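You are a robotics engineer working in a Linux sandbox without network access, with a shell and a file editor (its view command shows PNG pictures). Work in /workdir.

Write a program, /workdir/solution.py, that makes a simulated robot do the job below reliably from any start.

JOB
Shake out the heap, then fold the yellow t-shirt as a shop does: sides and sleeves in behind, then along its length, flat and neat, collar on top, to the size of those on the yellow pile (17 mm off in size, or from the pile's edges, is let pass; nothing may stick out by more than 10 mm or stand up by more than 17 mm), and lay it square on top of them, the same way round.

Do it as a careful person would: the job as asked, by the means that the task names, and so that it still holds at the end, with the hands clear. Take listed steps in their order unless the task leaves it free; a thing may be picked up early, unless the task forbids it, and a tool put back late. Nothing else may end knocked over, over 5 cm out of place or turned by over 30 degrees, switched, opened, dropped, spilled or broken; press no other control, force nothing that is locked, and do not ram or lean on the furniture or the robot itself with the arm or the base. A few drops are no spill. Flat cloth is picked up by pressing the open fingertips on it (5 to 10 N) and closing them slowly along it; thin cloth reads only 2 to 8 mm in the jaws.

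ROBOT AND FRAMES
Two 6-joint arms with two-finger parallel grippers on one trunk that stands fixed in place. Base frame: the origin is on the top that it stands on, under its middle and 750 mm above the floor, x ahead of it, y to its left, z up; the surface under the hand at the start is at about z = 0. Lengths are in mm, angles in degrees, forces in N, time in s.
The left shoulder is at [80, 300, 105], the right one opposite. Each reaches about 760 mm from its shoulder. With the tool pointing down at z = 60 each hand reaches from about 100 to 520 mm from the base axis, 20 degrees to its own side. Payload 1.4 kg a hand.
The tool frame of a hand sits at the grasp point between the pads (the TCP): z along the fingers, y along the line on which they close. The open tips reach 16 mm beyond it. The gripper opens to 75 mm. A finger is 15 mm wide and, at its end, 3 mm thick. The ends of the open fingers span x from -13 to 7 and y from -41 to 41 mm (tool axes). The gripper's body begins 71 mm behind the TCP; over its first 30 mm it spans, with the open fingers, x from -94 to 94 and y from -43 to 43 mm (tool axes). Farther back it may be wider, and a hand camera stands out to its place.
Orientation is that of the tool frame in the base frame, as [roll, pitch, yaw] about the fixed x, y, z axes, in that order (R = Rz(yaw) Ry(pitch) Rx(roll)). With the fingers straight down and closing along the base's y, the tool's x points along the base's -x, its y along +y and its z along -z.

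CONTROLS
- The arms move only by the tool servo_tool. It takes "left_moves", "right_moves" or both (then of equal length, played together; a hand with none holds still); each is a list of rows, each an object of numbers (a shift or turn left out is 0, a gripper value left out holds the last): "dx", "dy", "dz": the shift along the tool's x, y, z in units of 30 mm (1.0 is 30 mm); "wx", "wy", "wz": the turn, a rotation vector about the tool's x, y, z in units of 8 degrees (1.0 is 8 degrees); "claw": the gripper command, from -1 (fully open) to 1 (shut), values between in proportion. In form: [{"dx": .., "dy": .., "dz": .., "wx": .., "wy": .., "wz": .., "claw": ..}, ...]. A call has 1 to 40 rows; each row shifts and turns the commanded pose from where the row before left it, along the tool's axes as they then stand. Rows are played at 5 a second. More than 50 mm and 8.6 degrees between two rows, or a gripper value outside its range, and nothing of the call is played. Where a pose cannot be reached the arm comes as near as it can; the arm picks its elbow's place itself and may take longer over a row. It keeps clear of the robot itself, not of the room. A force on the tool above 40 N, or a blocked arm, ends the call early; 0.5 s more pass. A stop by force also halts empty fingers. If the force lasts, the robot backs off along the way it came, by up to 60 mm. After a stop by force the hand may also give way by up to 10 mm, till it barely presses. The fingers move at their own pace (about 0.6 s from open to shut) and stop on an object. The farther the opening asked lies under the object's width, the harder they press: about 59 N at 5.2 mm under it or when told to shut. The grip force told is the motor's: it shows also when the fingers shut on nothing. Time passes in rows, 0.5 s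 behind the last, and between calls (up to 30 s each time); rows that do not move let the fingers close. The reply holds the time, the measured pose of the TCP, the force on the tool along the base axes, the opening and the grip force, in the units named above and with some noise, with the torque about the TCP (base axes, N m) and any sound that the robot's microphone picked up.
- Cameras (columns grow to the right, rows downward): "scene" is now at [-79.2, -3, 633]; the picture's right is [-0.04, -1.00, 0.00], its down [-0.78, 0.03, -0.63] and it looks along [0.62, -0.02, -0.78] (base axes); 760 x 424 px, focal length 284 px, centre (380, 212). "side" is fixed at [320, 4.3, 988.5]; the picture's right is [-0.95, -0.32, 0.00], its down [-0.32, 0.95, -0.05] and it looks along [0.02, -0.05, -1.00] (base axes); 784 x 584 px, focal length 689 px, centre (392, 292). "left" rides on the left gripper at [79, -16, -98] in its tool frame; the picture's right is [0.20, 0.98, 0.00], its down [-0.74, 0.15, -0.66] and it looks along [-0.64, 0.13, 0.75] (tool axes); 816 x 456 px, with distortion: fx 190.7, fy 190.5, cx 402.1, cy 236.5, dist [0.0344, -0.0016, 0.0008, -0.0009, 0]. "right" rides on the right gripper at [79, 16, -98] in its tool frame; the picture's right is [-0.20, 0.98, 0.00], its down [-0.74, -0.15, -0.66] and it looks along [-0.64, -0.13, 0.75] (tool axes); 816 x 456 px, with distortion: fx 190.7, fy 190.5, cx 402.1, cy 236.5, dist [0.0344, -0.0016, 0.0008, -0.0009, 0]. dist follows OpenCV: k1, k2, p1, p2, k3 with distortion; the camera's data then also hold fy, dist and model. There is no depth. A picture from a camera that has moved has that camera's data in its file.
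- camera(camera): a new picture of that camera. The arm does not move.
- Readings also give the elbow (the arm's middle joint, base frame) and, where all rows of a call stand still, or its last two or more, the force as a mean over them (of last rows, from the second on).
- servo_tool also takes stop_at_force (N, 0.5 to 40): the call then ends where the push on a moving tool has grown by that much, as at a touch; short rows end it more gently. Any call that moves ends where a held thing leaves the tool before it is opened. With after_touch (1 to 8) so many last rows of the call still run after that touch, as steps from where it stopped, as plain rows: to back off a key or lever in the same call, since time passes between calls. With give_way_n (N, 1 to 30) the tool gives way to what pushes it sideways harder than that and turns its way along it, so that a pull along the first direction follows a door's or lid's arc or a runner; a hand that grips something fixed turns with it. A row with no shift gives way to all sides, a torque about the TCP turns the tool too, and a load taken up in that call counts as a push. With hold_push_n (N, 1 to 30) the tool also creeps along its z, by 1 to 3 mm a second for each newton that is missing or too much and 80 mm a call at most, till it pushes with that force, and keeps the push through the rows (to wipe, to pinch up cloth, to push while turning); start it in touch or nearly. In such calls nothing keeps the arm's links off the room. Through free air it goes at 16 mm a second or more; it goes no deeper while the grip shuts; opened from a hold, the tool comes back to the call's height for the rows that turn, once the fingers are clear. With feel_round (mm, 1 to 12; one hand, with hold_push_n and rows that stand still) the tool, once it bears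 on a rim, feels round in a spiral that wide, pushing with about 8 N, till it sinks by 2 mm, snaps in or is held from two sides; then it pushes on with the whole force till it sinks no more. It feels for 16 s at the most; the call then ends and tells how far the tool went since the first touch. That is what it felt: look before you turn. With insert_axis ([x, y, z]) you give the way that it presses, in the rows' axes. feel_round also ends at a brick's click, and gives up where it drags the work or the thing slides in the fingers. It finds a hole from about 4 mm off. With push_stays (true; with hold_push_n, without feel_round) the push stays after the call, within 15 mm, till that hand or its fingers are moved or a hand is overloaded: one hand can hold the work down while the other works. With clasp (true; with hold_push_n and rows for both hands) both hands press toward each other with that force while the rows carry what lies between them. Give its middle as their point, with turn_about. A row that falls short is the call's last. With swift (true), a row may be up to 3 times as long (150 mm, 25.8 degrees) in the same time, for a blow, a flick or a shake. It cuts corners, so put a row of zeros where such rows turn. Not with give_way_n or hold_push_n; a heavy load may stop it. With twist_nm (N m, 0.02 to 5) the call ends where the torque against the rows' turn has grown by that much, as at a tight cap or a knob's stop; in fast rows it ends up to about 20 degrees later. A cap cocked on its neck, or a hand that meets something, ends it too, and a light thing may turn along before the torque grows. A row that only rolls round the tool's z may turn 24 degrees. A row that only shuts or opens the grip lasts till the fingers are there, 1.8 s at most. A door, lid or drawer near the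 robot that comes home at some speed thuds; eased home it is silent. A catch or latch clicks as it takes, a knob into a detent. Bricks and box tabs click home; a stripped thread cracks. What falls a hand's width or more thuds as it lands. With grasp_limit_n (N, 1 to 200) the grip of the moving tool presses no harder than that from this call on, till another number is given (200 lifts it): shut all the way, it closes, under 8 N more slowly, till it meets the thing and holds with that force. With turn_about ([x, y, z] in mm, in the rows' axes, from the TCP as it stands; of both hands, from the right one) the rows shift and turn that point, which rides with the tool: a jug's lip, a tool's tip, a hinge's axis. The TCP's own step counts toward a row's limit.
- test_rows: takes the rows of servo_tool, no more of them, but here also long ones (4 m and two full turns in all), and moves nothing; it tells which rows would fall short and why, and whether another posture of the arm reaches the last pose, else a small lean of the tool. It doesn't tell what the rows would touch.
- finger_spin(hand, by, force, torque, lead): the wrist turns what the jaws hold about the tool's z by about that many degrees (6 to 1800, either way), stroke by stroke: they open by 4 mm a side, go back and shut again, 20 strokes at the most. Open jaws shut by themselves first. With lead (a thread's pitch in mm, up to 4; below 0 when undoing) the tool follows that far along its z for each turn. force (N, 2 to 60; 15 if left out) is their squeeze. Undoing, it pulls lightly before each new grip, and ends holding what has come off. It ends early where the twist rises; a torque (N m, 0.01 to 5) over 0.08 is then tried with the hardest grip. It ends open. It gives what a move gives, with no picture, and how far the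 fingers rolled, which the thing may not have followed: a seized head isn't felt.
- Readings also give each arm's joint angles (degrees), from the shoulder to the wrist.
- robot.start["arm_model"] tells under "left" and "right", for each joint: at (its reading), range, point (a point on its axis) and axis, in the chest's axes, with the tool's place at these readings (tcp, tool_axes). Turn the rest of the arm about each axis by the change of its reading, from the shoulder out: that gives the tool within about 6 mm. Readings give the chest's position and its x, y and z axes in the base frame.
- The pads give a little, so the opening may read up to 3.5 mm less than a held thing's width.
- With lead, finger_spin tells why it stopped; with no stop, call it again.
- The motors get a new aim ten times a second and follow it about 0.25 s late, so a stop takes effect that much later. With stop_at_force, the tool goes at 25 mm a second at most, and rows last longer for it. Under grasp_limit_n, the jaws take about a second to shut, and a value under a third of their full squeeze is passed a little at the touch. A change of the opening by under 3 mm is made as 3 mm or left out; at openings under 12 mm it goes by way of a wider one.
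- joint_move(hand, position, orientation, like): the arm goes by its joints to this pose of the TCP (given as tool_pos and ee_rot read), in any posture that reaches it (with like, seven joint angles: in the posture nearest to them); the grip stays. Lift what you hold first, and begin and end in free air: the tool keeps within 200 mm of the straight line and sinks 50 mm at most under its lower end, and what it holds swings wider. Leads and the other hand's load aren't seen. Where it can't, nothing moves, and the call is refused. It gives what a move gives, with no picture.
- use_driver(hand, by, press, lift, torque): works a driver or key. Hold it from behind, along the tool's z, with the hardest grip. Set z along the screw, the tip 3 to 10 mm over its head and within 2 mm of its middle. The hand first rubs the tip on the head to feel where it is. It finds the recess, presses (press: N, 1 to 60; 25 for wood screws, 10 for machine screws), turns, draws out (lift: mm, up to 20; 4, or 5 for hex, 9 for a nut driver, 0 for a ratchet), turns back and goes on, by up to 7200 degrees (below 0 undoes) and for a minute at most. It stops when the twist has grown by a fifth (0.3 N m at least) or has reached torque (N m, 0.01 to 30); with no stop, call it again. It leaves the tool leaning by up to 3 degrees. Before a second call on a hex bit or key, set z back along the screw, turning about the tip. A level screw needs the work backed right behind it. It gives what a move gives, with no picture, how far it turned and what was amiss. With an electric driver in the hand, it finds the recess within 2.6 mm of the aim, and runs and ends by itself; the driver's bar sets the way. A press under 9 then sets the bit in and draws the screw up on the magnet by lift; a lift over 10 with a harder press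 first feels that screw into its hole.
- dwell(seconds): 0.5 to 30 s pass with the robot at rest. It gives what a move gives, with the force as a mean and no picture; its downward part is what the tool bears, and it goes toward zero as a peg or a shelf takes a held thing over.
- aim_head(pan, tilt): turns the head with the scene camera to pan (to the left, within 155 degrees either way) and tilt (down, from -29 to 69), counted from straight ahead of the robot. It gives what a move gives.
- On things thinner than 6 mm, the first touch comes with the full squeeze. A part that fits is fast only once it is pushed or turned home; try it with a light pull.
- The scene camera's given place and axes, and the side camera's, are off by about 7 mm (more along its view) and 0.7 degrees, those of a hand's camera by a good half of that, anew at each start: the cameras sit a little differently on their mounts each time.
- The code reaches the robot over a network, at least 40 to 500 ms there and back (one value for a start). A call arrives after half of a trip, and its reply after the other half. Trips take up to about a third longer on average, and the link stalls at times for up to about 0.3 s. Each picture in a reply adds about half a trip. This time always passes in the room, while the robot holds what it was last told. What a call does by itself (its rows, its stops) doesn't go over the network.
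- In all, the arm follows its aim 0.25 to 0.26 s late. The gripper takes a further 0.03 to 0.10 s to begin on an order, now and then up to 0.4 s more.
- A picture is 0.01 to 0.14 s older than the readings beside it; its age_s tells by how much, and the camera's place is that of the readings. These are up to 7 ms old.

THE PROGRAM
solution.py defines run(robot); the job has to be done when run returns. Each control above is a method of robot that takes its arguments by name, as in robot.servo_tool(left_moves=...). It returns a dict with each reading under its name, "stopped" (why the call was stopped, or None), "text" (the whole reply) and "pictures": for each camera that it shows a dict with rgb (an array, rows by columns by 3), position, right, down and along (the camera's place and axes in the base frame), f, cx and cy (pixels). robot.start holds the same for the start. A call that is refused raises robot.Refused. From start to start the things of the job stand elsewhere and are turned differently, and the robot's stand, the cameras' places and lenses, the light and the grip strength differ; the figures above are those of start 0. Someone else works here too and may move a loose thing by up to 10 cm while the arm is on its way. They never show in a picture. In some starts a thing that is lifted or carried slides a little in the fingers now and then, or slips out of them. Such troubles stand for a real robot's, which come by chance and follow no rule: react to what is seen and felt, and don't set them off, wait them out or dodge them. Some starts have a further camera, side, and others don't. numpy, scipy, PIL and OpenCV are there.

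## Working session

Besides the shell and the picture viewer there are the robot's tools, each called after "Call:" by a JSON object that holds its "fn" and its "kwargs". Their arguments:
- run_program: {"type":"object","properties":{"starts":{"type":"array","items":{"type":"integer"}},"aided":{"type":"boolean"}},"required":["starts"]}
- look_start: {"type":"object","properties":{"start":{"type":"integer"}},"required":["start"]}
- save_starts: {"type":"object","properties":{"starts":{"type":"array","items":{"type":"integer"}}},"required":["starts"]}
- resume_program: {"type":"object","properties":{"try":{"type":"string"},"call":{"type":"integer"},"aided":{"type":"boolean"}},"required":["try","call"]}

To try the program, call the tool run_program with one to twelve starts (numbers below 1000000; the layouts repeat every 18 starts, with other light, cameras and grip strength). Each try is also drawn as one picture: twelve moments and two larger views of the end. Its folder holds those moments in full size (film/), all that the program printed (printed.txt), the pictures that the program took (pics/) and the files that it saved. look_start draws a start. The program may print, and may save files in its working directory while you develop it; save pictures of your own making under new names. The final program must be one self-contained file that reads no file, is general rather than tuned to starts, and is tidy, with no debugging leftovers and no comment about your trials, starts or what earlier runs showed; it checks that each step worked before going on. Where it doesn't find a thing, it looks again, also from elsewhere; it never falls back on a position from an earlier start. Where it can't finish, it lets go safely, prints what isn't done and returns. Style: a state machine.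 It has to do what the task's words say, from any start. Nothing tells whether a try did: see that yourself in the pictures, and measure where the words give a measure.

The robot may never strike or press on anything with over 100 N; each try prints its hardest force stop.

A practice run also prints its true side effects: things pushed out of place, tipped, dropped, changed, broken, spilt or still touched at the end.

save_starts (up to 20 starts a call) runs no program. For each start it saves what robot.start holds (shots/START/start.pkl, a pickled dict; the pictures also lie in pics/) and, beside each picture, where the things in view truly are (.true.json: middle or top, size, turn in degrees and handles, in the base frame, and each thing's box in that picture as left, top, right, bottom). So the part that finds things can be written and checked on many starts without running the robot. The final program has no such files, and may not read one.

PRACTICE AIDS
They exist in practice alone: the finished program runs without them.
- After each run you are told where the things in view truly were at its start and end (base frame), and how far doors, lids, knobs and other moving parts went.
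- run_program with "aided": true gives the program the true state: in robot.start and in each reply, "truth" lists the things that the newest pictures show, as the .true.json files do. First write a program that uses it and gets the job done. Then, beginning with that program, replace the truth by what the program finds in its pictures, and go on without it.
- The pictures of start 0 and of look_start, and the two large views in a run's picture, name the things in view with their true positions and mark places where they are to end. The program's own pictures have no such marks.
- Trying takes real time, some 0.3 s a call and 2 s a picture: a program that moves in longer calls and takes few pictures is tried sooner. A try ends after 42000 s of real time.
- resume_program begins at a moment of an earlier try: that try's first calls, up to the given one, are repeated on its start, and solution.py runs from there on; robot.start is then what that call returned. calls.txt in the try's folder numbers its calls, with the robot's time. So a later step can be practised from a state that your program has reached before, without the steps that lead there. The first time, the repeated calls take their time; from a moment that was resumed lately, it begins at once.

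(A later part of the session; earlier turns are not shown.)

```bash
cd /workdir && cat src/d_skills.py; cat devx.py
```

```text
# ------------------------------------------------------------------ skills

HOVER, RIM_LEAN, ASLANT = 30.0, 16.0, 10.0
CAMERA = np.array([79.0, -16.0, -98.0])


class Spot:
    """A place to pinch, as the head's camera sees it, with the hand's attitude and opening.

    The outline round the focus, which lies between the heights, guides the hand. A hand that scoops does not press:
    it skims the table as it shuts, and moves by so much."""

    def __init__(self, xy, att, gap, heights=(4.0,), floor=2.0, focus=None, scoop=None):
        self.xy, self.att, self.gap, self.heights, self.scoop = xy, att, gap, heights, scoop
        self.focus = xy if focus is None else focus
        x, y, z = tool_frame(att[:2], att[2])[2]
        self.touch = floor + 7 * abs(x) + (gap / 2 + 3) * abs(y) - TIP * z


def facing(frame, hand, twist, forward, inward=0.0):
    """A hand's attitude in a frame: turned toward the other hand, its fingertips swung forward and inward."""
    return np.append(turn2(frame.heading) @ [forward, -SIDE[hand] * inward], frame.heading - SIDE[hand] * twist)


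def pitched(frame, hand, inward, pitch):
    """The attitude of a hand that holds an edge which runs across a frame: leaned inward, then pitched about that edge.

    Both hands also lean toward the tray's side, which gives the left one reach and lifts the right one's camera."""
    att = facing(frame, hand, 90, 0, inward + SIDE[hand] * ASLANT)
    return attitude_of(rotation(-pitch * at(direction(frame.heading + 90), 0.0)) @ tool_frame(att[:2], att[2]))


class Skills:
    """Looking, pinching, shaking, laying down and sliding the tray."""

    def __init__(self, robot):
        self.robot, self.arms = robot, Arms(robot)
        self.head = None
        self.work = Frame((0, 0))
        self.edges = []
        self.pile = self.pile_size = self.home = None
        # What a hand's readings have to be more than the true place, sideways and upward.
        self.offset, self.level = {hand: np.zeros(2) for hand in HANDS}, {hand: 0.0 for hand in HANDS}

    # Looking

    def picture(self, camera):
        picture, arms = self.robot.camera(camera=camera)["pictures"][camera], self.arms
        return HandView(picture, arms.tcp(camera), arms.frame(camera), arms.opening(camera)) if camera in HANDS else View(picture)

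    def look(self, pan, tilt):
        if self.head != (round(pan), tilt):
            self.head = (round(pan), tilt)
            self.arms.reading = self.robot.aim_head(pan=self.head[0], tilt=tilt)
        return self.picture("scene")

    def look_at_shirt(self, tilt=57, aside=0):
        view = self.look(bearing(self.work.place([400, 0])) + aside, tilt)
        corners = self.pile.box(*self.pile_size / 2 + 12)
        view.ignore(np.concatenate([raised(corners, 0.0), raised(corners, PILE_TOP)]))
        return view

    def look_at_hanging(self, hands):
        middle = np.mean([self.arms.tcp(hand) for hand in hands], 0)
        return hanging(self.look_at_shirt(45), Frame(middle, self.work.heading), (-240.0, 240.0), middle[2])

    def match(self, hand, view, scene, spot):
        """Matches the cloth round a spot in the hand's picture to the head's, and keeps the offset between them."""
        step, reach = 1.5, 24
        wide = raster(*[(-(40 + reach) * step, (40.5 + reach) * step)] * 2, step)
        near, shifts = wide[reach:-reach, reach:-reach], wide[40:-40, 40:-40]
        weight, seen, expected = np.exp(-(near ** 2).sum(-1) / (2 * 33.0 ** 2)), 1.0, 1.0
        for z in spot.heights:
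            points = raised(spot.focus + self.offset[hand] + near, z + self.level[hand])
            weight *= view.covers(points)
            seen = np.minimum(seen, view.plainness(points))
            expected = np.minimum(expected, scene.plainness(raised(spot.focus + wide, z)))
        seen = seen * weight / max(weight.sum(), 1.0)
        score = cv2.matchTemplate(expected.astype(np.float32), seen.astype(np.float32), cv2.TM_CCORR)
        best = np.unravel_index(np.argmax(score - 0.05 * (shifts ** 2).sum(-1) / 20.0 ** 2), score.shape)
        if score[best] < 0.6 or abs(shifts[best]).max() > (reach - 1) * step:
            raise Trouble("the cloth is no longer where it was seen")
        self.offset[hand] = self.offset[hand] - shifts[best]
        return np.linalg.norm(shifts[best])

    def temper_offsets(self):
        """Offsets change from place to place; of those found last, only a moderate part is kept."""
        self.offset = {hand: np.clip(offset, -18, 18) for hand, offset in self.offset.items()}
        self.level = {hand: np.clip(level, -10, 10) for hand, level in self.level.items()}

    def match_all(self, views, scene, spots):
        return max([self.match(hand, views[hand], scene, spot) for hand, spot in spots.items()])

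    # Handling cloth

    def rest(self, hands=HANDS, high=False):
        x, z = (270.0, 400.0) if high else (330.0, 230.0)
        return Leg({hand: self.arms.goal(hand, np.array([x, SIDE[hand] * 320, z])) for hand in hands}, free=True)

    def shifted(self, hands, by, gap=None):
        return {hand: Goal(by=by, gap=gap) for hand in hands}

    def abreast(self, u, half, z, v=0.0, rise=0.0):
        """A leg for both hands to the two sides of a place, the left one raised by as much as the right is lowered."""
        return Leg({hand: self.arms.goal(hand, self.work.point(u, v + SIDE[hand] * half, z + SIDE[hand] * rise))
                    for hand in HANDS})

    def along_hem(self, u, half, z, lean, twist=90.0, **pace):
        """A leg for hands that hold the hem flat between their pads."""
        return Leg({hand: Goal(self.work.point(u, SIDE[hand] * half, z), facing(self.work, hand, twist, lean))
                    for hand in HANDS}, **pace)

    def over(self, spots, height, firm=True, **pace):
        return Leg({hand: Goal(at(spot.xy + self.offset[hand], spot.touch + self.level[hand] + height), spot.att, spot.gap, firm)
                    for hand, spot in spots.items()}, **pace)

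    def press(self, spots):
        """Presses the open fingertips down till they bear, and keeps the level at which they do."""
        arms = self.arms
        give = {hand: np.linalg.norm(spot.xy - shoulder(hand)[:2]) / 22 - 2 if spot.scoop is None else 8.0
                for hand, spot in spots.items()}
        legs = [self.over(spots, 15.0, pace=22)]
        for _ in range(4):
            arms.move(legs + [Leg({hand: Goal(at(spot.xy + self.offset[hand], spot.touch + self.level[hand] - give[hand]), firm=True)
                                   for hand, spot in spots.items()}, pace=8)])
            self.level.update({hand: arms.tcp(hand)[2] - spot.touch for hand, spot in spots.items()})
            if all(arms.tcp(hand)[2] - arms.pos[hand][2] > 2 + 0.4 * give[hand] for hand in spots):
                return give
            legs = []
        raise Trouble("the fingertips do not meet the table")

    def hover(self, spots):
        """Brings the hands over their spots; returns the pictures of their cameras."""
        self.arms.move([self.over(spots, HOVER + 45, False, free=True), self.over(spots, HOVER)])
        return {hand: self.picture(hand) for hand in spots}

    def pinch(self, spots, scene):
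        """Sets the open fingertips on their spots, undoes the slide that the soft arm makes in pressing, and shuts them."""
        arms, views = self.arms, self.hover(spots)
        self.match_all(views, scene, spots)
        give = self.press(spots)
        if self.match_all(views, scene, spots) > 4.6:
            arms.move([Leg({hand: Goal(at(arms.pos[hand], arms.tcp(hand)[2] + 12), firm=True) for hand in spots})])
            give = self.press(spots)
        settle, shut = {}, {}
        for hand, spot in spots.items():
            sink, scoop = (give[hand], np.zeros(3)) if spot.scoop is None else (0.0, spot.scoop)
            settle[hand] = Goal(by=(arms.pos[hand] - arms.tcp(hand)) * [1, 1, -1] - sink * UP, firm=True)
            shut[hand] = Goal(by=scoop, gap=15.0, firm=True)
        arms.move([Leg(settle, pace=8), Leg(shut, pace=5), Leg({hand: Goal(gap=0.0, firm=True) for hand in spots})])

    def take(self, find_spots, least=0.7):
        """Looks, pinches the spots that find_spots gives for the picture, and tries anew if the fingers hold too little."""
        self.temper_offsets()
        for tries_left in (2, 1, 0):
            scene = self.look_at_shirt()
            spots = find_spots(scene)
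            try:
                self.pinch(spots, scene)
                self.check_grip(spots, least if tries_left else 0.7)
                return spots
            except Trouble as trouble:
                log('=   retry', trouble)
                if not isinstance(trouble, Blocked):
                    self.offset.update({hand: np.zeros(2) for hand in spots})
                self.arms.move(self.release(spots) + [self.rest(spots)])
                if not tries_left:
                    raise

    def spots(self, frame, wishes, gap, play=45.0):
        """The spots for hands that are to pinch at (u, v, heading) of a frame."""
        places = {hand: frame.place(wish[:2]) for hand, wish in wishes.items()}
        atts = self.arms.stance({hand: (places[hand] + self.offset[hand], frame.heading + wish[2])
                                 for hand, wish in wishes.items()}, play)
        return {hand: Spot(places[hand], atts[hand], gap) for hand in wishes}

    def tip_spot(self, hand, shape, way):
        """The spot at which the fingers straddle the tip of the cloth that points farthest in a direction."""
        tip = shape.tip(way)
        inward = shape.inward(tip)
        straight = bearing(radial(hand, self.work.place(tip))) - self.work.heading
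        heading = straight + np.clip(wrap(2 * (bearing(inward) - straight)) / 2, -45, 45)
        return self.spots(self.work, {hand: (*(tip + 18 * inward), heading)}, 42.0)

    def arcs(self, ends, bow):
        """The legs that turn pinched edges over, each on a bow from where it lies to its end, a place and attitude."""
        def on_bow(hand, angle):
            start, (end, att), share = at(self.arms.pos[hand], TIP), ends[hand], (1 - np.cos(angle)) / 2
            height = bow * np.linalg.norm(end[:2] - start[:2]) / 2
            return Goal(start + (end - start) * share + height * np.sin(angle) * UP,
                        self.arms.att[hand] + (att - self.arms.att[hand]) * share)

        return [Leg({hand: on_bow(hand, angle) for hand in ends}, pace=34) for angle in np.radians([25, 55, 90, 125, 155, 180])]

    def check_grip(self, hands, least=0.7):
        if min(self.arms.opening(hand) for hand in hands) < least:
            raise Trouble("the fingers hold too little")

    def release(self, hands, gap=30.0, rise=65.0, away=(0.0, 0.0)):
        return [Leg({hand: Goal(gap=gap) for hand in hands}), Leg({hand: Goal(by=at(away, rise)) for hand in hands})]

    def smooth_off(self, heading, hands=HANDS):
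        """The legs that let go of an edge which stands in the jaws, and stroke it over in a direction."""
        way = direction(heading)
        return [Leg(self.shifted(hands, at(9 * way, 0.0), 22.0), rows=2),
                Leg(self.shifted(hands, at(22 * way, 14.0)), pace=16), Leg(self.shifted(hands, 55 * UP))]

    def pat(self, hand, places, heading, floor):
        """Pats cloth flat with the open fingertips, which feel for the level at the first of the places."""
        att = self.arms.stance({hand: (np.mean(places, 0), heading)}, 20.0)[hand]
        spots = [{hand: Spot(place, att, 44.0, floor=floor)} for place in places]
        self.temper_offsets()
        self.arms.move([self.over(spots[0], 70.0, False, free=True)])
        self.press(spots[0])
        legs = [self.over(spots[0], 42.0, False)]
        for spot in spots[1:]:
            legs += [self.over(spot, 42.0, False), self.over(spot, -7.0, False, pace=25), self.over(spot, 42.0, False)]
        self.arms.move(legs + [self.rest([hand])])

    def shake(self, hands, stroke=100.0, times=2):
        arms = self.arms
        tops = {hand: arms.pos[hand].copy() for hand in hands}
        arms.play({hand: [arms.row_to(hand, tops[hand] - drop * UP, arms.att[hand], 0.0)
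                          for drop in (stroke, 0.0) * times] for hand in hands}, swift=True)
        self.check_grip(hands)

    def tauten(self, limit, step=20.0):
        """Parts the hands till the cloth between them pulls; returns half of its span."""
        def half(place):
            return (self.work.local(place("left"))[1] - self.work.local(place("right"))[1]) / 2

        def part(by):
            way = at(direction(self.work.heading + 90), 0.0)
            self.arms.move([Leg({hand: Goal(self.arms.pos[hand] + SIDE[hand] * by * way) for hand in HANDS})])

        while half(self.arms.pos.get) - half(self.arms.tcp) < 7 and half(self.arms.pos.get) < limit:
            part(step)
        strain = half(self.arms.pos.get) - half(self.arms.tcp)
        if strain > 13:
            part(7 - strain)
        self.check_grip(HANDS)
        return half(self.arms.tcp)

    def holding_hands(self):
        return [hand for hand in HANDS if self.arms.gap[hand] == 0 and self.arms.opening(hand) > 0.7]

    def let_go(self):
        """Lowers what is held to the free part of the table, opens the hands and withdraws them."""
        arms = self.arms
        aloft = [hand for hand in self.holding_hands() if arms.pos[hand][2] > 110]
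        idle = [hand for hand in HANDS if hand not in aloft]

        def carried(z):
            shift = self.work.place([340, 70]) - np.mean([arms.pos[hand][:2] for hand in aloft], 0)
            return [Leg({hand: arms.goal(hand, at(arms.pos[hand][:2] + shift, z)) for hand in aloft})]

        steps = [lambda: self.release(idle)] * bool(idle) + [lambda hand=hand: [self.rest([hand])] for hand in idle]
        steps += [lambda: carried(420), lambda: carried(140), lambda: self.release(aloft, 45)[:1],
                  lambda: [self.rest(aloft)]] * bool(aloft)
        for legs in steps:
            try:
                arms.move(legs(), grasp_limit_n=200)
            except (Trouble, self.robot.Refused):
                continue

    # The tray

    def find_pile(self):
        """Finds the bare pile: where it was last, or else anywhere on the table."""
        self.arms.move([self.rest(high=True)])
        pans = [] if self.pile is None else [bearing(self.pile.origin + [80, 0])]
        for pan in pans + [-35, 0, 35, -70, 70]:
            view = self.look(pan, 54)
            guess = pile_guess(view)
            if guess is not None and view.covers(raised(guess.box(150, 125), RIM_TOP)).all():
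                found = Folded(view, guess, (PILE_TOP - 6, RIM_TOP))
                self.pile = found.frame
                return view, found
        raise Trouble("the yellow pile is not seen")

    def look_from_above(self):
        """A picture of the pile, for which the right hand holds its camera straight over it."""
        att = facing(self.pile, "right", -90, 30, 13)
        place = at(self.pile.origin, 390) - tool_frame(att[:2], att[2]) @ (CAMERA * [1, -1, 1])
        self.arms.move([Leg({"right": Goal(place, att, 20.0)}), Leg({}, rows=2)])
        return self.picture("right")

    def rim_goal(self, pile, z, out=0.0, gap=None):
        place = pile.point(0, -self.pile_size[1] / 2 - TRAY_MARGIN - out, z)
        att = self.arms.leaned_clear("right", at(place, max(z, 70)), facing(pile, "right", 0, 0, RIM_LEAN), direction(pile.heading))
        return {"right": Goal(place, att, gap, z < 70)}

    def sight_rim(self):
        """Brings the right hand over the middle of the tray's right rim; returns the pile's frame as that hand reads it."""
        pile, grid = self.pile, raster((-90.0, 0.0), (-60.0, 80.0), 1.0)
        legs = [Leg(self.rim_goal(pile, 150, 10, 22.0))]
        for _ in range(3):
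            self.arms.move(legs + [Leg(self.rim_goal(pile, 70, 6))])
            view, rim = self.picture("right"), pile.moved(0, -self.pile_size[1] / 2 - TRAY_MARGIN)
            tray = pieces(view.shows(view.dark, raised(rim.place(grid), RIM_TOP)), 300)
            across = np.percentile(Shape(tray[0], grid).border(1, -1, -90, 0)[:, 1], 70) if tray else -np.inf
            if across < -55:
                break
            pile, legs = pile.moved(0, across + 2), []
            if abs(across) < 22:
                return pile
        raise Trouble("the tray's rim is not where it was seen")

    def slide_tray(self, target):
        """Takes the tray by the middle of its right rim and slides it till the pile is at the target."""
        arms, pile = self.arms, self.sight_rim()
        target = Frame(target.origin + pile.origin - self.pile.origin, target.heading)
        for aside in (0.0, -6.0, 6.0):
            arms.move([Leg(self.rim_goal(pile, 50, 6 + aside)), Leg(self.rim_goal(pile, 25, 6 + aside), pace=9)])
            if arms.tcp("right")[2] < 33:
                pile, target = pile.moved(0, -aside), target.moved(0, -aside)
                break
            arms.move([Leg(self.shifted(["right"], 28 * UP))])
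        else:
            raise Trouble("the fingers do not get down round the tray's rim")
        arms.move([Leg(self.rim_goal(pile, 25, 0, 0.0), rows=2)], grasp_limit_n=25)
        self.check_grip(["right"])
        self.home = self.home or self.pile
        arms.move([Leg(self.rim_goal(target, 26), pace=18)])
        lag = (arms.pos["right"] - arms.tcp("right"))[:2]
        arms.move([Leg(self.rim_goal(Frame(target.origin + lag, target.heading), 26), pace=12)])
        arms.move([Leg(self.rim_goal(target, 26, 2, 16.0)), Leg(self.rim_goal(target, 60, 10), pace=20),
                   Leg(self.rim_goal(target, 150, 20))], grasp_limit_n=200)
        self.pile = Frame(target.origin - pile.origin + self.pile.origin, target.heading)
import json, time, os, builtins, glob, pickle, traceback
for _f in sorted(glob.glob('/workdir/src/[a-z]_*.py')): exec(compile(open(_f).read(),_f,'exec'))
np.set_printoptions(precision=1, suppress=True, linewidth=200)
def log(*a):
    with open('log.txt','a') as f: builtins.print(*a,file=f)
def variant(): return int(os.getcwd().split('start')[-1].split('_')[0])
def I(v): return np.round(v).astype(int).tolist()
class Spy:
    """logs every call of the robot"""
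    def __init__(s,robot): s._r=robot; s.start=robot.start; s.Refused=robot.Refused; s.t0=time.time(); s.truth=robot.start.get('truth'); s.tag=''; s.arms=None; s.n=0; s.cpu=0; s.t=0
    def thing(s,name):
        for t in s.truth or []:
            if t['name']==name: return t
    def shirt(s): return s.thing('yellow t-shirt')
    def __getattr__(s,name):
        f=getattr(s._r,name)
        def g(**k):
            cpu=time.process_time()-s.cpu; r=f(**k); s.n+=1; s.cpu=time.process_time(); s.t=r.get('t',s.t)
            if r.get('truth'): s.truth=r['truth']
            o=f" #{s.n} [{time.time()-s.t0:.0f}s t={r.get('t','')}] {'' if name=='servo_tool' else name} {k.get('camera','')}{s.tag} {r['stopped'] or ''}"; s.tag=''
            if name=='servo_tool':
                for h in HANDS:
                    if h+'_moves' in k:
                        p=np.array(r[h+'_tool_pos']); o+=f" | {h[0]}{len(k[h+'_moves'])} {I(p)}"+(f" e{I(p-s.arms.pos[h])} a{I(s.arms.att[h])}" if s.arms else '')+f" F{I(r[h+'_wrist_force'])} g{r[h+'_finger_gap']}/{r[h+'_grip_force']:.0f}"
                ex=[l for l in r['text'].split('\n') if not l.startswith(('stops so far','t:','left_','right_','chest','head pan','left joints allow','right joints allow'))]
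                if ex: o+="\n   >> "+" / ".join(ex)[:400]
            t=s.shirt()
            if t and name=='camera' and k['camera'] in ('scene','side'): o+=f" {I(t['own_corners'])} n{I(t['neck'])} open {t['lies_open']} top {t['top_z']}"
            log(o.replace(', ',',')); return r
        return g
def slot(n):
    """a distinct number for each of the runs started together"""
    for i in range(n):
        try:
            os.close(os.open(f'/workdir/slots/{i}',os.O_CREAT|os.O_EXCL)); return i
        except FileExistsError: pass
    return 0

class Stop(Exception): pass
SIDE_AFTER=('check_spread','fold_length','flatten','check_folded','check_stack')
class Dev(Job):
    """the job with logging; stops before a named state or after so many troubles"""
    stop_at=None; max_troubles=3; limit=330; unfold_limit=1e9
    def __init__(s,robot):
        r=Spy(robot); super().__init__(r); r.arms=s.arms; s.r=r; s.troubles=0
    def step(s,state):
        n=state.__name__; log(f'= {n} t={s.r.t} #{s.r.n}')
        if n in SIDE_AFTER: s.side()
        if n in ('check_folded','check_stack','fold_length','return_tray'): s.truths()
        if n==s.stop_at or s.r.t>s.limit or (s.r.t>s.unfold_limit and n in ('hang','trade','grab_heap')): raise Stop()
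        return state()
    def truths(s):
        for t in s.r.truth or []:
            if 'yellow' in t['name'] or 'tray' in t['name']: log('    TRUTH',json.dumps({k:v for k,v in t.items() if k!='box'}))
    def side(s):
        try: s.r.camera(camera='side')
        except s.r.Refused: pass
    def peek(s,hands=False):
        s.side(); s.r.camera(camera='scene')
        if hands: s.r.camera(camera='left'); s.r.camera(camera='right')
    def recover(s,state,trouble,k):
        log('= TROUBLE',type(trouble).__name__,trouble,'| line',[f.name for f in traceback.extract_tb(trouble.__traceback__)][3:]); s.troubles+=1
        if s.troubles>=s.max_troubles: raise Stop()
        return super().recover(state,trouble,k)
    def look_at_hanging(s,hands):
        sh=super().look_at_hanging(hands); log(f'=   hang area {sh.area/1000:.0f}k print {sh.print_area:.0f} at {I(sh.marks.mean(0)) if len(sh.marks) else None} depths {I(sh.depths())} half {s.half_span:.0f} tilt/dep/w/over/mid {I([sh.tilt,sh.depth,sh.breadth,sh.overhang,sh.middle])}'); return sh
    def match(s,hand,view,scene,spot):
        d=super().match(hand,view,scene,spot); log(f'    match {hand} {I(spot.xy)} offset {I(s.offset[hand])} level {s.level[hand]:.0f} moved {d:.0f}'); return d
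    def go(s,first=None):
        if first: s.survey=getattr(s,first)
        try: s.run()
        except Stop: log('= STOP')
        except Exception: log('= CRASH',traceback.format_exc())
        log(f'= END t={s.r.t} real {time.time()-s.r.t0:.0f}')
def resumed(robot,pile=(337,-446,6)):
    j=Dev(robot); j.pile=Frame(pile[:2],pile[2]); j.pile_size=np.array([224,186.])
    j.edges=[(direction(a),o) for a,o in ((0,555),(90,425),(180,200),(-90,900))]; j.arms.walls=j.edges[1:3]
    return j
def guarded(f):
    def g(robot):
        try: f(robot)
        except Exception: log('= CRASH',traceback.format_exc())
    return g
def resumed_from(robot,run):
    """a Dev whose table edges and pile come from the pictures of an earlier run"""
    import sys; sys.path.insert(0,'/workdir')
    from vis import load
    j=Dev(robot); fs=sorted(glob.glob(f'/workdir/runs/{run}/pics/*_scene.png')); fs=[f for f in fs if '000_' not in f]
    j.edges=table_edges([View(load(f)) for f in fs[:3]]); j.arms.walls=[e for e in j.edges if abs(wrap(bearing(e[0])-150))<90]
    n=sum(l.startswith('= park_tray') for l in open(f'/workdir/runs/{run}/log.txt'))
    for k,f in enumerate(fs[3:3+min(n,2)]):
        v=View(load(f)); g=pile_guess(v); found=Folded(v,g,(PILE_TOP-6,RIM_TOP)); j.pile=found.frame; j.pile_size=np.array([found.length+4,found.width])
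        if k==0 and n>1: j.home=j.pile
    log('edges',[(round(bearing(e[0])),e[1]) for e in j.edges],'pile',I(j.pile.origin),round(j.pile.heading),j.pile_size)
    return j
```

```bash
cd /workdir && cat src/e_job.py | sed -n 1,260p
```

```text
# ------------------------------------------------------------------ the job

PARKED, BESIDE = (310.0, -395.0), (392.0, -215.0)
ROUNDED_EDGES = (8.0, 6.0)
FOLD_ALLOWANCE, TAPER, CUFF = 10.0, 0.052, 310.0
SCOOP_PITCH, SCOOP_GAP, SCOOP_START, SCOOP_END = 32.0, 64.0, -14.0, 28.0
MOST_REGRIPS, MOST_ATTEMPTS, MOST_TROUBLES = 14, 5, 30
LAST_START, TIME_LIMIT = 1700.0, 2400.0
STEPS = ("shaking the heap out", "folding the sides in", "folding the shirt along its length",
         "laying it square on the pile")


class Spoilt(Trouble):
    """The shirt does not lie as a state needs it; it has to be shaken out anew."""


class Job(Skills):
    """The state machine. A state looks, checks what it finds, acts, and returns the next state."""

    def __init__(self, robot):
        super().__init__(robot)
        self.holder, self.holds_end, self.turned, self.regrips = "left", False, False, 0
        self.half_span, self.drape, self.spreads = 0.0, None, 0
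        self.hem = self.shirt = self.lean = None
        self.sides_open = []
        self.bare, self.on_pile = None, {}
        self.steps_done, self.attempts = 0, 1

    def survey(self):
        self.edges = table_edges([self.look(pan, 52) for pan in (45, 0, -45)])
        self.arms.walls = [edge for edge in self.edges if abs(wrap(bearing(edge[0]) - 150)) < 90]
        return self.park_tray

    def park_tray(self):
        """Slides the tray out of the room that the spread shirt needs."""
        found = self.find_pile()[1]
        self.pile_size = np.array([found.length, found.width]) + ROUNDED_EDGES
        if self.work.local(self.pile.box(*self.pile_size / 2 + TRAY_MARGIN))[:, 1].max() < -250:
            return self.grab_heap
        self.slide_tray(self.work.moved(*PARKED))
        return self.park_tray

    # Shaking out

    def find_heap(self):
        for aside in (15, -25, 55):
            try:
                return lying(self.look_at_shirt(54, aside), Frame((0, 0)), (80, 640), (-480, 640), (55.0,), 4.0).core()
            except Trouble:
                continue
        raise Trouble("the heap is not seen")

    def grab(self, hand, place, heights):
        """Shuts a hand on cloth from above, lower each time till it holds some."""
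        arms = self.arms
        for z in heights:
            arms.move([Leg({hand: Goal(gap=OPEN_GAP)}), Leg({hand: arms.goal(hand, at(place, z + 70))}),
                       Leg({hand: arms.goal(hand, at(place, z))}, pace=30), Leg({hand: Goal(gap=15.0)}, rows=3),
                       Leg({hand: Goal(gap=0.0)})])
            if arms.opening(hand) > 0.7:
                return
        raise Trouble("the fingers got no hold of the shirt")

    def grab_heap(self):
        arms = self.arms
        arms.move([self.rest(high=True)])
        place = self.find_heap()
        hand = "left" if place[1] > -130 else "right"
        arms.move([Leg({hand: arms.goal(hand, at(place, 230.0))}), Leg({hand: Goal(gap=OPEN_GAP)})])
        place = place + lying(self.picture(hand), Frame(place), (-190, 190), (-190, 190), (55.0,), 4.0).core()
        self.grab(hand, place, (76.0, 40.0, 4.0))
        self.holder, self.holds_end, self.regrips = hand, False, 0
        return self.hang

    def dangling(self, hands, u, v, z):
        """A leg for the holder, at v on its own side, and for the other hand next to it."""
        places = {hand: (v, z) if hand == self.holder else (v - 130, max(z - 80, 50)) for hand in hands}
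        return Leg({hand: self.arms.goal(hand, self.work.point(u, SIDE[self.holder] * v, z))
                    for hand, (v, z) in places.items()})

    def take_lowest(self, hands, keep):
        """Trails the lowest tip of the hanging shirt on the table, and has the hand that is not the holder take it."""
        side, taker = SIDE[self.holder], OTHER[self.holder]
        length = np.clip(self.arms.tcp(self.holder)[2] - self.look_at_hanging(hands).extent(1)[0], 200, 525)
        keep = keep and length > (390 if len(hands) == 1 else 225)
        start = np.array([250.0, -80.0 if len(hands) == 1 else -10.0])
        legs = [self.dangling(hands, *start + share * ([425, 210] - start), max(length + z, 60))
                for share, z in ((0.0, 25), (0.62, -65), (1.0, -200))]
        letting_go = [hand for hand in hands if hand == taker or not keep]
        if not keep:
            legs.append(self.dangling(hands, 410, 200, 70))
        if letting_go:
            legs += self.release(letting_go, 45) + [self.rest(letting_go)]
        self.arms.move(legs)
        self.take(lambda scene: self.tip_spot(taker, lying(scene, self.work, (120, 480), (-220, 220)), (-1, -0.7 * side)))
        self.holder, self.holds_end = taker, True
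        return self.stretch if keep else self.hang

    def hang(self):
        """Hangs the shirt from one hand and shakes it. What hangs lowest is a corner of the hem or a cuff."""
        hands, other = [self.holder], OTHER[self.holder]
        self.count_regrip()
        self.arms.move([Leg(self.shifted(hands, 60 * UP)),
                        Leg({**self.dangling(hands, 330, 40, 220).goals, **self.rest([other]).goals}),
                        self.dangling(hands, 330, 20, 550)])
        self.shake(hands)
        return self.take_lowest(hands, self.holds_end)

    def stretch(self):
        """Pulls the shirt taut between the hands and shakes it."""
        lift = Leg({hand: Goal(by=np.array([0, SIDE[hand] * 25 * (self.arms.pos[OTHER[hand]][2] > 40), 70]))
                    for hand in HANDS if self.arms.pos[hand][2] < 40})
        self.arms.move([lift, self.abreast(380, 130, 240), self.abreast(400, 130, 490)])
        self.half_span = self.tauten(255)
        self.shake(HANDS)
        self.drape = self.look_at_hanging(HANDS)
        return self.choose_regrip

    def count_regrip(self):
        self.regrips += 1
        if self.regrips > MOST_REGRIPS:
            raise Spoilt("the shirt does not come open")

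    def choose_regrip(self):
        """Where a whole edge hangs below, both hands take its corners; else one hand takes the lowest tip."""
        drape = self.drape
        self.count_regrip()
        self.turned, self.spreads = False, 0
        if drape.depth > 175 + 3.5 * abs(drape.tilt) and 225 < drape.breadth < 335 and drape.overhang < 45:
            return self.lay_lower_edge
        apex = drape.tip((0, -1), 10.0)[0]
        if drape.depth < 300 and abs(apex) > 40:
            self.holder = "right" if apex > 0 else "left"
        return self.untwist if drape.depth < 130 and self.half_span < 190 else self.trade

    def untwist(self):
        """One hand lets go of a shirt that is wound round itself."""
        self.arms.move([Leg({OTHER[self.holder]: Goal(gap=45.0)}, rows=3)])
        return self.hang

    def trade(self):
        """The holder keeps its grip, and the other hand gives up its own for the lowest tip."""
        self.arms.move([self.dangling(HANDS, 350, 65, 520)])
        self.shake(HANDS)
        return self.take_lowest(HANDS, True)

    def lay_lower_edge(self):
        """Levels the lower edge of the hanging shirt and trails it onto the table, so that it points to the robot."""
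        drape = self.drape
        half, rise = (self.half_span - 14) * direction(-np.clip(drape.tilt, -30, 30))
        v, depth = np.clip(-drape.middle, -50, 50), min(0.8 * drape.depth + 82, 420)
        way_down = [self.abreast(u, half, depth + z, v, rise)
                    for u, z in ((232, 75), (232, 28), (332, -18), (450, -55), (455, -125))]
        self.arms.move(way_down[:2] + [Leg({}, rows=3)] + way_down[2:] + [self.abreast(445, min(half, 165), 58, v)]
                       + self.release(HANDS, 40, 80) + [self.rest()])
        self.hem = self.work.moved(320, 0)
        return self.take_hem

    def turn_over(self):
        """Sets the hem down and swings it round, so far that each hand can take the other's corner."""
        def holding(u, v, z, turn):
            frame = self.work.moved(u, v, turn)
            return Leg({hand: Goal(frame.point(0, SIDE[hand] * 138, z), facing(frame, hand, 80 - 25 * SIDE[hand], 0))
                        for hand in HANDS})

        way_down = ((370, 110, 450, -30), (285, 200, 420, -55), (300, 120, 190, -55), (320, 25, 28, -55))
        swing = [Leg({"left": Goal(self.work.point(u, v, 28), facing(self.work, "left", twist, 0))})
                 for u, v, twist in ((470, -30, 130), (452, -165, 150))]
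        self.arms.move([holding(*step) for step in way_down] + self.smooth_off(self.work.heading - 75, ["right"])
                       + [self.rest(["right"])])
        self.arms.move(swing + self.smooth_off(self.work.heading - 110, ["left"]) + [self.rest()])
        self.hem, self.turned = self.work.moved(330, -110, 66), True
        return self.take_hem

    def hem_corners(self, scene):
        """The spots on the near edge of the cloth, just inside its corners, at which the fingers close across it."""
        shape = lying(scene, self.hem, (-130, 130), (-250, 250))
        left, right = (shape.tip((-1.7, side)) for side in (1, -1))
        turn = bearing(left - right) - 90
        if np.linalg.norm(left - right) < 200 or abs(turn) > 40:
            raise Spoilt("the hem does not lie open")
        frame = self.hem.moved(*(left + right) / 2, turn)
        shape = lying(scene, frame, (-90, 90), (-260, 260))
        wishes = {}
        for hand in HANDS:
            side = SIDE[hand]
            v = shape.edge(1, side, 10, 36)[0]
            u = shape.edge(0, -1, *sorted([v - 30 * side, v - 6 * side]))[0]
            wishes[hand] = (u + 5, v - 13 * side, -90 * side)
        self.half_span = (wishes["left"][1] - wishes["right"][1]) / 2
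        return self.spots(frame, wishes, 34.0)

    def take_hem(self):
        """Shakes the shirt by the corners of its near edge, and tells whether that is the hem, with the print to the robot."""
        self.take(self.hem_corners)
        log('=   hem half', I(self.half_span))
        if not 118 < self.half_span < 165:
            return self.stretch
        half = self.half_span = max(self.half_span + 4, 140)
        self.arms.move([Leg(self.shifted(HANDS, 70 * UP)), self.along_hem(380, half - 8, 240, 45),
                        self.along_hem(420, half, 490, 82)])
        self.shake(HANDS)
        self.drape = self.look_at_hanging(HANDS)
        depths, print_depth = self.drape.depths(), self.drape.print_depth()
        whole = np.median(depths) > (350 if self.regrips < MOST_REGRIPS - 4 else 320) and min(depths) > 230
        if not whole or (print_depth is not None and print_depth < 180):
            return self.choose_regrip
        return self.turn_over if print_depth is None and not self.turned else self.spread

    def spread(self):
        """Draws the shirt out over the table's edge, so that it lies face down with its hem toward the robot."""
        half = self.half_span
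        dip = [self.along_hem(u, half, z, lean) for u, z, lean in ((330, 450, 80), (450, 330, 70), (575, 215, 55))]
        self.arms.move(dip + [self.along_hem(590, half, 460, 80), self.along_hem(590, half, 440, 78, rows=3),
                              self.along_hem(244, half, 118, 20, 62), self.along_hem(128, half - 2, 24, 20, 48, pace=30)]
                       + self.release(HANDS, 24, 70) + [self.rest()])
        self.hem, self.spreads = self.work.moved(122, 0), self.spreads + 1
        return self.check_spread

    def check_spread(self):
        """The shirt has to lie face down, open and square to the robot, with both sleeves out."""
        shirt = Spread(self.look_at_shirt(), self.hem)
        reach = min(SIDE[hand] * shirt.shape.tip((0, SIDE[hand]))[1] for hand in HANDS) - shirt.half
        log('=   spread', I([shirt.length, shirt.half, *[SIDE[hand] * shirt.shape.tip((0, SIDE[hand]))[1] for hand in HANDS], shirt.frame.heading]), I(shirt.frame.origin))
        self.turned = shirt.shape.print_area < 1500
        if self.turned and shirt.half > 142 and reach > 12 and abs(wrap(shirt.frame.heading - self.work.heading)) < 7:
            self.shirt, self.sides_open, self.steps_done = shirt.frame, list(HANDS), 1
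            return self.fold_side
        if self.spreads > 2:
            raise Spoilt("the shirt does not lie flat")
        return self.take_hem

    # Folding

    def fold_side(self):
        """Turns one side in, by its cuff and its corner of the hem together."""
        own = self.sides_open[0]
        side, gap = SIDE[own], 30.0
        outward = side * direction(self.shirt.heading + 90)

        def cuff_and_corner(scene):
            shape = lying(scene, self.shirt, (-40, 500), (-290, 290))
            border = shape.border(1, side, 220, 440)
            outer = border[side * border[:, 1] > (side * border[:, 1]).max() - 32]
            u, v = outer[len(outer) // 2]
            near = max(22.0, 150 - self.work.local(self.shirt.place([0, 150 * side]))[0])
            corner = shape.edge(1, side, near - 12, near + 18)[0]
            wishes = {own: (u, v - 8 * side, 0.0), OTHER[own]: (near, corner - 6 * side, 0.0)}
            return self.spots(self.shirt, wishes, gap, 20.0)

        ends = {}
        for hand, spot in self.take(cuff_and_corner).items():
            u, v = self.shirt.local(spot.xy)
            flap = side * v - (self.pile_size[1] / 2 + FOLD_ALLOWANCE + TAPER * (u - CUFF))
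            place = self.shirt.place([u + 2 * TAPER * flap - 4 * (hand != own), v - 2 * side * flap]) + self.offset[hand]
            ends[hand] = at(place, 28.0), spot.att + at(18 * outward, 0.0)
        self.arms.move(self.arcs(ends, 0.92))
        self.check_grip(HANDS)
```

```bash
cd /workdir && cat src/e_job.py | sed -n 260,490p; cat build.py; cat /tmp/ed.py
```

```text
        self.check_grip(HANDS)
        self.arms.move(self.smooth_off(bearing(-outward)) + [self.rest()])
        self.sides_open.pop(0)
        return self.fold_side if self.sides_open else self.fold_length

    def inside_edges(self, shape, low, high, inset, most_lean):
        """The places across a shape, so far inside its side edges, for two hands that face each other; sets their lean."""
        across = {hand: side * max(side * shape.edge(1, side, low, high)[0] - inset, 60) for hand, side in SIDE.items()}
        apart = across["left"] - across["right"] + min(self.offset["left"][1] - self.offset["right"][1], 0)
        self.lean = np.clip(30 + 0.7 * (68 - apart / 2), 26, most_lean)
        return across

    def hem_ends(self, scene):
        """The spots on the hem of the strip, in the middle of the sides that are turned in on it."""
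        strip = Spread(scene, self.shirt, 8.0)
        log('=   strip', I([strip.length, strip.half, strip.frame.heading]), I(strip.frame.origin), [I([strip.shape.edge(1, side, u, u + 50)[0] for side in (1, -1)]) for u in (10, 110, 210, 320)])
        if abs(2 * strip.half + 10 - self.pile_size[1]) > 25:
            raise Spoilt("the sides are not folded in as they should be")
        self.shirt, self.steps_done, spots = strip.frame, 2, {}
        for hand, v in self.inside_edges(strip.shape, 14, 50, 20.0, 42.0).items():
            u = strip.shape.edge(0, -1, *sorted([v - 24 * SIDE[hand], v]))[0] + 10
            att = attitude(strip.frame.heading - 108 * SIDE[hand], self.lean + 2)
            spots[hand] = Spot(strip.frame.place([u, v]), att, 38.0, (4.0, 10.0))
        return spots

    def shoulder_corner(self, hand, frame, guess):
        """Where the shoulder end and the side edge of the strip lie, as a hand that is over them sees it."""
        side = SIDE[hand]
        shape = lying(self.picture(hand), frame, (guess - 130, guess + 100), sorted([10 * side, 160 * side]),
                      (7.0 + self.level[hand],))
        v = shape.edge(1, side, guess - 110, guess - 60)[0]
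        return np.array([shape.edge(0, 1, *sorted([v - 45 * side, v - 15 * side]))[0], v])

    def fold_length(self):
        """Takes the hem, with the sides that are turned in on it, and lays it on the shoulders."""
        spots, arms = self.take(self.hem_ends, 2.3), self.arms
        frames = {hand: Frame(self.shirt.origin + self.offset[hand], self.shirt.heading) for hand in HANDS}
        across = {hand: frames[hand].local(arms.tcp(hand))[1] + 3 * SIDE[hand] for hand in HANDS}
        atts = {hand: facing(self.shirt, hand, 97, 0, self.lean) for hand in HANDS}
        shift, end, skew = 0.0, 355.0, 0.0

        def carried(u, z, atts=atts):
            return Leg({hand: Goal(frames[hand].point(u + SIDE[hand] * skew, across[hand] + shift, z + self.level[hand]), atts[hand])
                        for hand in HANDS}, pace=35)

        legs = [carried(16, 60, {hand: spots[hand].att for hand in HANDS}), carried(28, 140), carried(42, 212),
                carried(130, 208), carried(200, 165), carried(247, 120)]
        for way_on in (((-52, 100), (-24, 72)), ((0, 46),)):
            arms.move(legs)
            self.check_grip(HANDS)
            self.side()
            corners = np.array([self.shoulder_corner(hand, frames[hand], end) for hand in HANDS])
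            log('=   corners', I(corners), 'across', I(list(across.values())))
            end, shift = np.clip(corners[:, 0].mean() + 3, 280, 400), np.clip(corners[:, 1].mean(), -15, 15)
            skew = np.clip(0.3 * (corners[0, 0] - corners[1, 0]), -7, 7)
            legs = [carried(end + u, z) for u, z in way_on]
        arms.move(legs + self.smooth_off(self.shirt.heading) + [self.rest()])
        self.shirt = self.shirt.moved(end - 80, 0, 180)
        return self.flatten

    def flatten(self):
        """Pats the folded shirt flat, from its middle to its open end."""
        frame = self.shirt = Folded(self.look_at_shirt(), self.shirt, (4.0, 16.0)).frame
        rows = [[frame.place([u, side * v]) for v in (-45, 45)] for u, side in ((35, 1), (-8, -1), (-50, 1), (-90, -1))]
        self.pat("right", np.concatenate(rows), frame.heading + 200, 9.0)
        return self.check_folded

    def check_folded(self):
        """The folded shirt has to be of the pile's size, with straight sides."""
        folded = Folded(self.look_at_shirt(), self.shirt, (4.0, 16.0))
        misfit = np.array([folded.length, folded.width]) + ROUNDED_EDGES - self.pile_size
        bulge = max(folded.shape.bulge(1, side, -75, 75) for side in (1, -1))
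        log('=   bundle', I([folded.length, folded.width, folded.frame.heading]), I(folded.frame.origin), 'misfit', I(misfit), 'bulge', I(bulge))
        if abs(misfit).max() > 30 or bulge > 20:
            raise Spoilt("the folded shirt is not neat or not of the pile's size")
        self.shirt, self.steps_done = folded.frame, 3
        return self.fetch_tray

    # Stacking

    def fetch_tray(self):
        """Slides the tray next to the folded shirt, where both hands reach the pile."""
        self.find_pile()
        edge = self.work.local(self.shirt.box(*self.pile_size / 2))[:, 1].min()
        target = self.work.moved(BESIDE[0], min(BESIDE[1], edge - 12 - TRAY_MARGIN - self.pile_size[1] / 2))
        if self.pile.near(target, 20, 8):
            return self.sight_pile
        self.slide_tray(target)
        return self.fetch_tray

    def sight_pile(self):
        """Has each hand feel the bare pile's top and find its print, from where that hand will let go of the shirt."""
        scene, pile = self.find_pile()
        self.bare = Folded(self.look_from_above(), pile.frame, (PILE_TOP - 13,))
        middle, on_table = pile.shape.marks[:, 0].mean(), (self.offset, self.level)
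        self.offset, self.level = dict.fromkeys(HANDS, np.zeros(2)), dict.fromkeys(HANDS, 0.0)
        for hand in HANDS[::-1]:
            xy, focus = pile.frame.place([[middle + 10, SIDE[hand] * 56], [middle, SIDE[hand] * 18]])
            att = self.arms.leaned_clear(hand, at(xy, PILE_TOP + 50), pitched(pile.frame, hand, 30, 10), radial(hand, xy))
            spots = {hand: Spot(xy, att, 60.0, (PILE_TOP,), PILE_TOP - 2, focus)}
            views = self.hover(spots)
            self.press(spots)
            self.match_all(views, scene, spots)
            self.on_pile[hand] = Frame(pile.frame.origin + self.offset[hand], pile.frame.heading), self.level[hand]
            self.arms.move([Leg(self.shifted(spots, 90 * UP)), self.rest(spots)])
        self.offset, self.level = on_table
        return self.stack

    def fold_ends(self, scene):
        """The spots from which one finger scoops the fold up against the other, which comes down behind it."""
        self.shirt = Folded(scene, self.shirt, (4.0, 16.0)).frame
        frame, spots = self.shirt.moved(0, 0, 180), {}
        shape = lying(scene, frame, (-170, 170), (-150, 150), (5.0, 14.0))
        ahead, down = direction(SCOOP_PITCH)
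        scoop = at((SCOOP_END - SCOOP_START - ahead * SCOOP_GAP / 2) * direction(frame.heading), -down * (SCOOP_GAP / 2 - 10))
        for hand, v in self.inside_edges(shape, -85, -45, 24.0, 32.0).items():
            nose = shape.edge(0, -1, *sorted([v - 20 * SIDE[hand], v + 5 * SIDE[hand]]))[0]
            place = frame.place([nose + SCOOP_START + ahead * SCOOP_GAP / 2 - down * TIP, v])
            spots[hand] = Spot(place, pitched(frame, hand, self.lean, SCOOP_PITCH), SCOOP_GAP, (5.0, 14.0), 0.0,
                               frame.place([nose + 10, v + 8 * SIDE[hand]]), scoop)
            log('=   fold end', I([nose, v]))
        return spots

    def stack(self):
        """Lifts the shirt by its fold, and draws it onto the pile from the collar's end, face up."""
        arms, half = self.arms, self.pile_size[0] / 2
        self.take(self.fold_ends, 4.4)
        on_table = {hand: (Frame(self.shirt.origin + self.offset[hand], self.shirt.heading + 180), self.level[hand]) for hand in HANDS}
        across = {hand: on_table[hand][0].local(arms.tcp(hand))[1] + 3 * SIDE[hand] for hand in HANDS}
        log('=   across', I(list(across.values())))

        def holding(places, u, z, pitch, pace=35):
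            return Leg({hand: Goal(frame.point(u, across[hand], z + level), pitched(frame, hand, self.lean, pitch))
                        for hand, (frame, level) in places.items()}, pace=pace)

        lift = ((-80, 55, 30, 25), (-10, 165, 30), (15, 275, 45))
        arms.move([holding(on_table, *step) for step in lift] + [holding(self.on_pile, -half - 10, 275, 58, 28)])
        self.check_grip(HANDS)
        self.side()
        way_down = ((-half - 5, 245, 52, 18), (-half + 60, 222, 42, 25), (0, 180, 28, 30), (half - 82, 122, 15, 30),
                    (half - 57, 82, 12, 15))
        arms.move([holding(self.on_pile, *step) for step in way_down])
        self.check_grip(HANDS)
        self.side()
        pat = [holding(self.on_pile, half - 15, z, 4, pace) for z, pace in ((120, 40), (PILE_TOP + TIP + 4, 18), (150, 40))]
        arms.move(self.smooth_off(self.pile.heading) + pat + [self.rest(high=True)])
        return self.check_stack

    def check_stack(self):
        """Seen from above, the shirt has to lie face up, with its edges over those of the pile."""
        bare = self.bare
        shape = lying(self.look_from_above(), bare.frame, (-170, 170), (-150, 150), (PILE_TOP + 12,), 1.5)
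        self.arms.move([self.rest(high=True)])
        if shape.print_area < 0.6 * bare.shape.print_area:
            raise Spoilt("the shirt does not lie face up")
        half_length, half_width = (np.array([bare.length, bare.width]) + ROUNDED_EDGES) / 2
        over = [side * shape.edge(1, side, u, u + 50)[0] - half_width for side in (1, -1) for u in (-85, 45)]
        over += [shape.edge(0, 1, v, v + 50)[0] - half_length for v in (-75, 25)] + [-shape.extent(0)[0] - half_length]
        bulge = max(shape.bulge(1, 1, -75, 75), shape.bulge(1, -1, -75, 75), shape.bulge(0, 1, -60, 60))
        log('=   stacked', 'bare', I([bare.length, bare.width]), 'print', I(shape.marks.mean(0) - bare.shape.marks.mean(0)), 'over', I(over), 'bulge', I(bulge))
        if max(over) > 16 or bulge > 10:
            raise Spoilt("the shirt does not lie square on the pile")
        self.steps_done = 4
        return self.return_tray

    def return_tray(self):
        """Slides the tray back to where it stood."""
        if self.home is not None:
            self.find_pile()
            if not self.pile.near(self.home, 25, 15):
                self.slide_tray(self.home)
                return self.return_tray
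            self.home = None
        return None

    # Starting over

    def clear_pile(self):
        """Lifts the shirt away from the tray or off the pile, and lets it down on the table."""
        self.arms.move([self.rest(high=True)])
        try:
            place, heights = lying(self.look_at_shirt(), self.pile, (-400, 400), (-400, 500), (15.0,), 4.0, 9000).core(), (30.0, 6.0)
        except Trouble:
            place, heights = self.pile.origin, (PILE_TOP + 12, PILE_TOP + 2)
        hand = "left" if place[1] > -60 else "right"
        self.grab(hand, place, heights)
        self.arms.move([Leg({hand: self.arms.goal(hand, at(place, 300))})])
        self.let_go()
        return self.park_tray

    # Running

    def recover(self, state, trouble, failures):
        """The state to go on from after a trouble."""
        print(f"{state.__name__}: {trouble}")
        shaking = state in (self.hang, self.stretch, self.trade, self.lay_lower_edge, self.turn_over, self.take_hem, self.spread)
        holding = self.holding_hands()
        if shaking and len(holding) == 1 and not isinstance(trouble, Spoilt):
            self.holder = holding[0]
            return self.hang
        self.let_go()
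        if shaking and not isinstance(trouble, Spoilt):
            return self.park_tray
        repeatable = state not in (self.fold_side, self.fold_length, self.stack) and not isinstance(trouble, Spoilt)
        if repeatable and failures % 3:
            return state
        if state in (self.survey, self.return_tray):
            return None
        self.steps_done, self.attempts = 0, self.attempts + 1
        if self.pile is None or self.attempts > MOST_ATTEMPTS or self.arms.reading["t"] > LAST_START:
            return self.return_tray
        on_tray = state in (self.park_tray, self.fetch_tray, self.sight_pile, self.stack, self.check_stack)
        return self.clear_pile if on_tray else self.park_tray

    def run(self):
        state, troubles = self.survey, []
        while state is not None and len(troubles) < MOST_TROUBLES and self.arms.reading["t"] < TIME_LIMIT:
            try:
                state = self.step(state)
            except (Trouble, self.robot.Refused) as trouble:
                troubles.append(state)
                state = self.recover(state, trouble, troubles.count(state))
        if state is not None:
            self.let_go()
        undone = STEPS[self.steps_done:] + ("putting the tray back",) * (self.home is not None)
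        print("not done: " + ", ".join(undone) if undone else "done: the shirt lies folded on the pile")

    def step(self, state):
        return state()
"""builds the self-contained program: build.py [target]"""
import glob,re,sys
src=''.join(open(f).read() for f in sorted(glob.glob('/workdir/src/[a-z]_*.py')))
src=''.join(l for l in src.splitlines(True) if not re.match(r"\s*(log\(|self\.side\(\))",l))
src=src.replace('state = self.step(state)','state = state()')
src=src[:src.index('\n    def step(self, state):')]+'\n\ndef run(robot):\n    Job(robot).run()\n'
compile(src,'solution.py','exec')
open(sys.argv[1] if len(sys.argv)>1 else '/workdir/solution.py','w').write(src)
print(len(src.splitlines()),'lines; longest',max(map(len,src.splitlines())))
import re
def sub(f,a,b,n=1):
    s=open(f).read(); assert s.count(a)>=1,(f,a); 
    if n==1: assert s.count(a)==1,(f,a,s.count(a))
    open(f,'w').write(s.replace(a,b))
def between(f,a,b,new):
    s=open(f).read(); i=s.index(a); k=s.index(b,i+1); open(f,'w').write(s[:i]+new+s[k:])
A,B,C,D,E_=('src/a_arm.py','src/b_motion.py','src/c_vision.py','src/d_skills.py','src/e_job.py')
```

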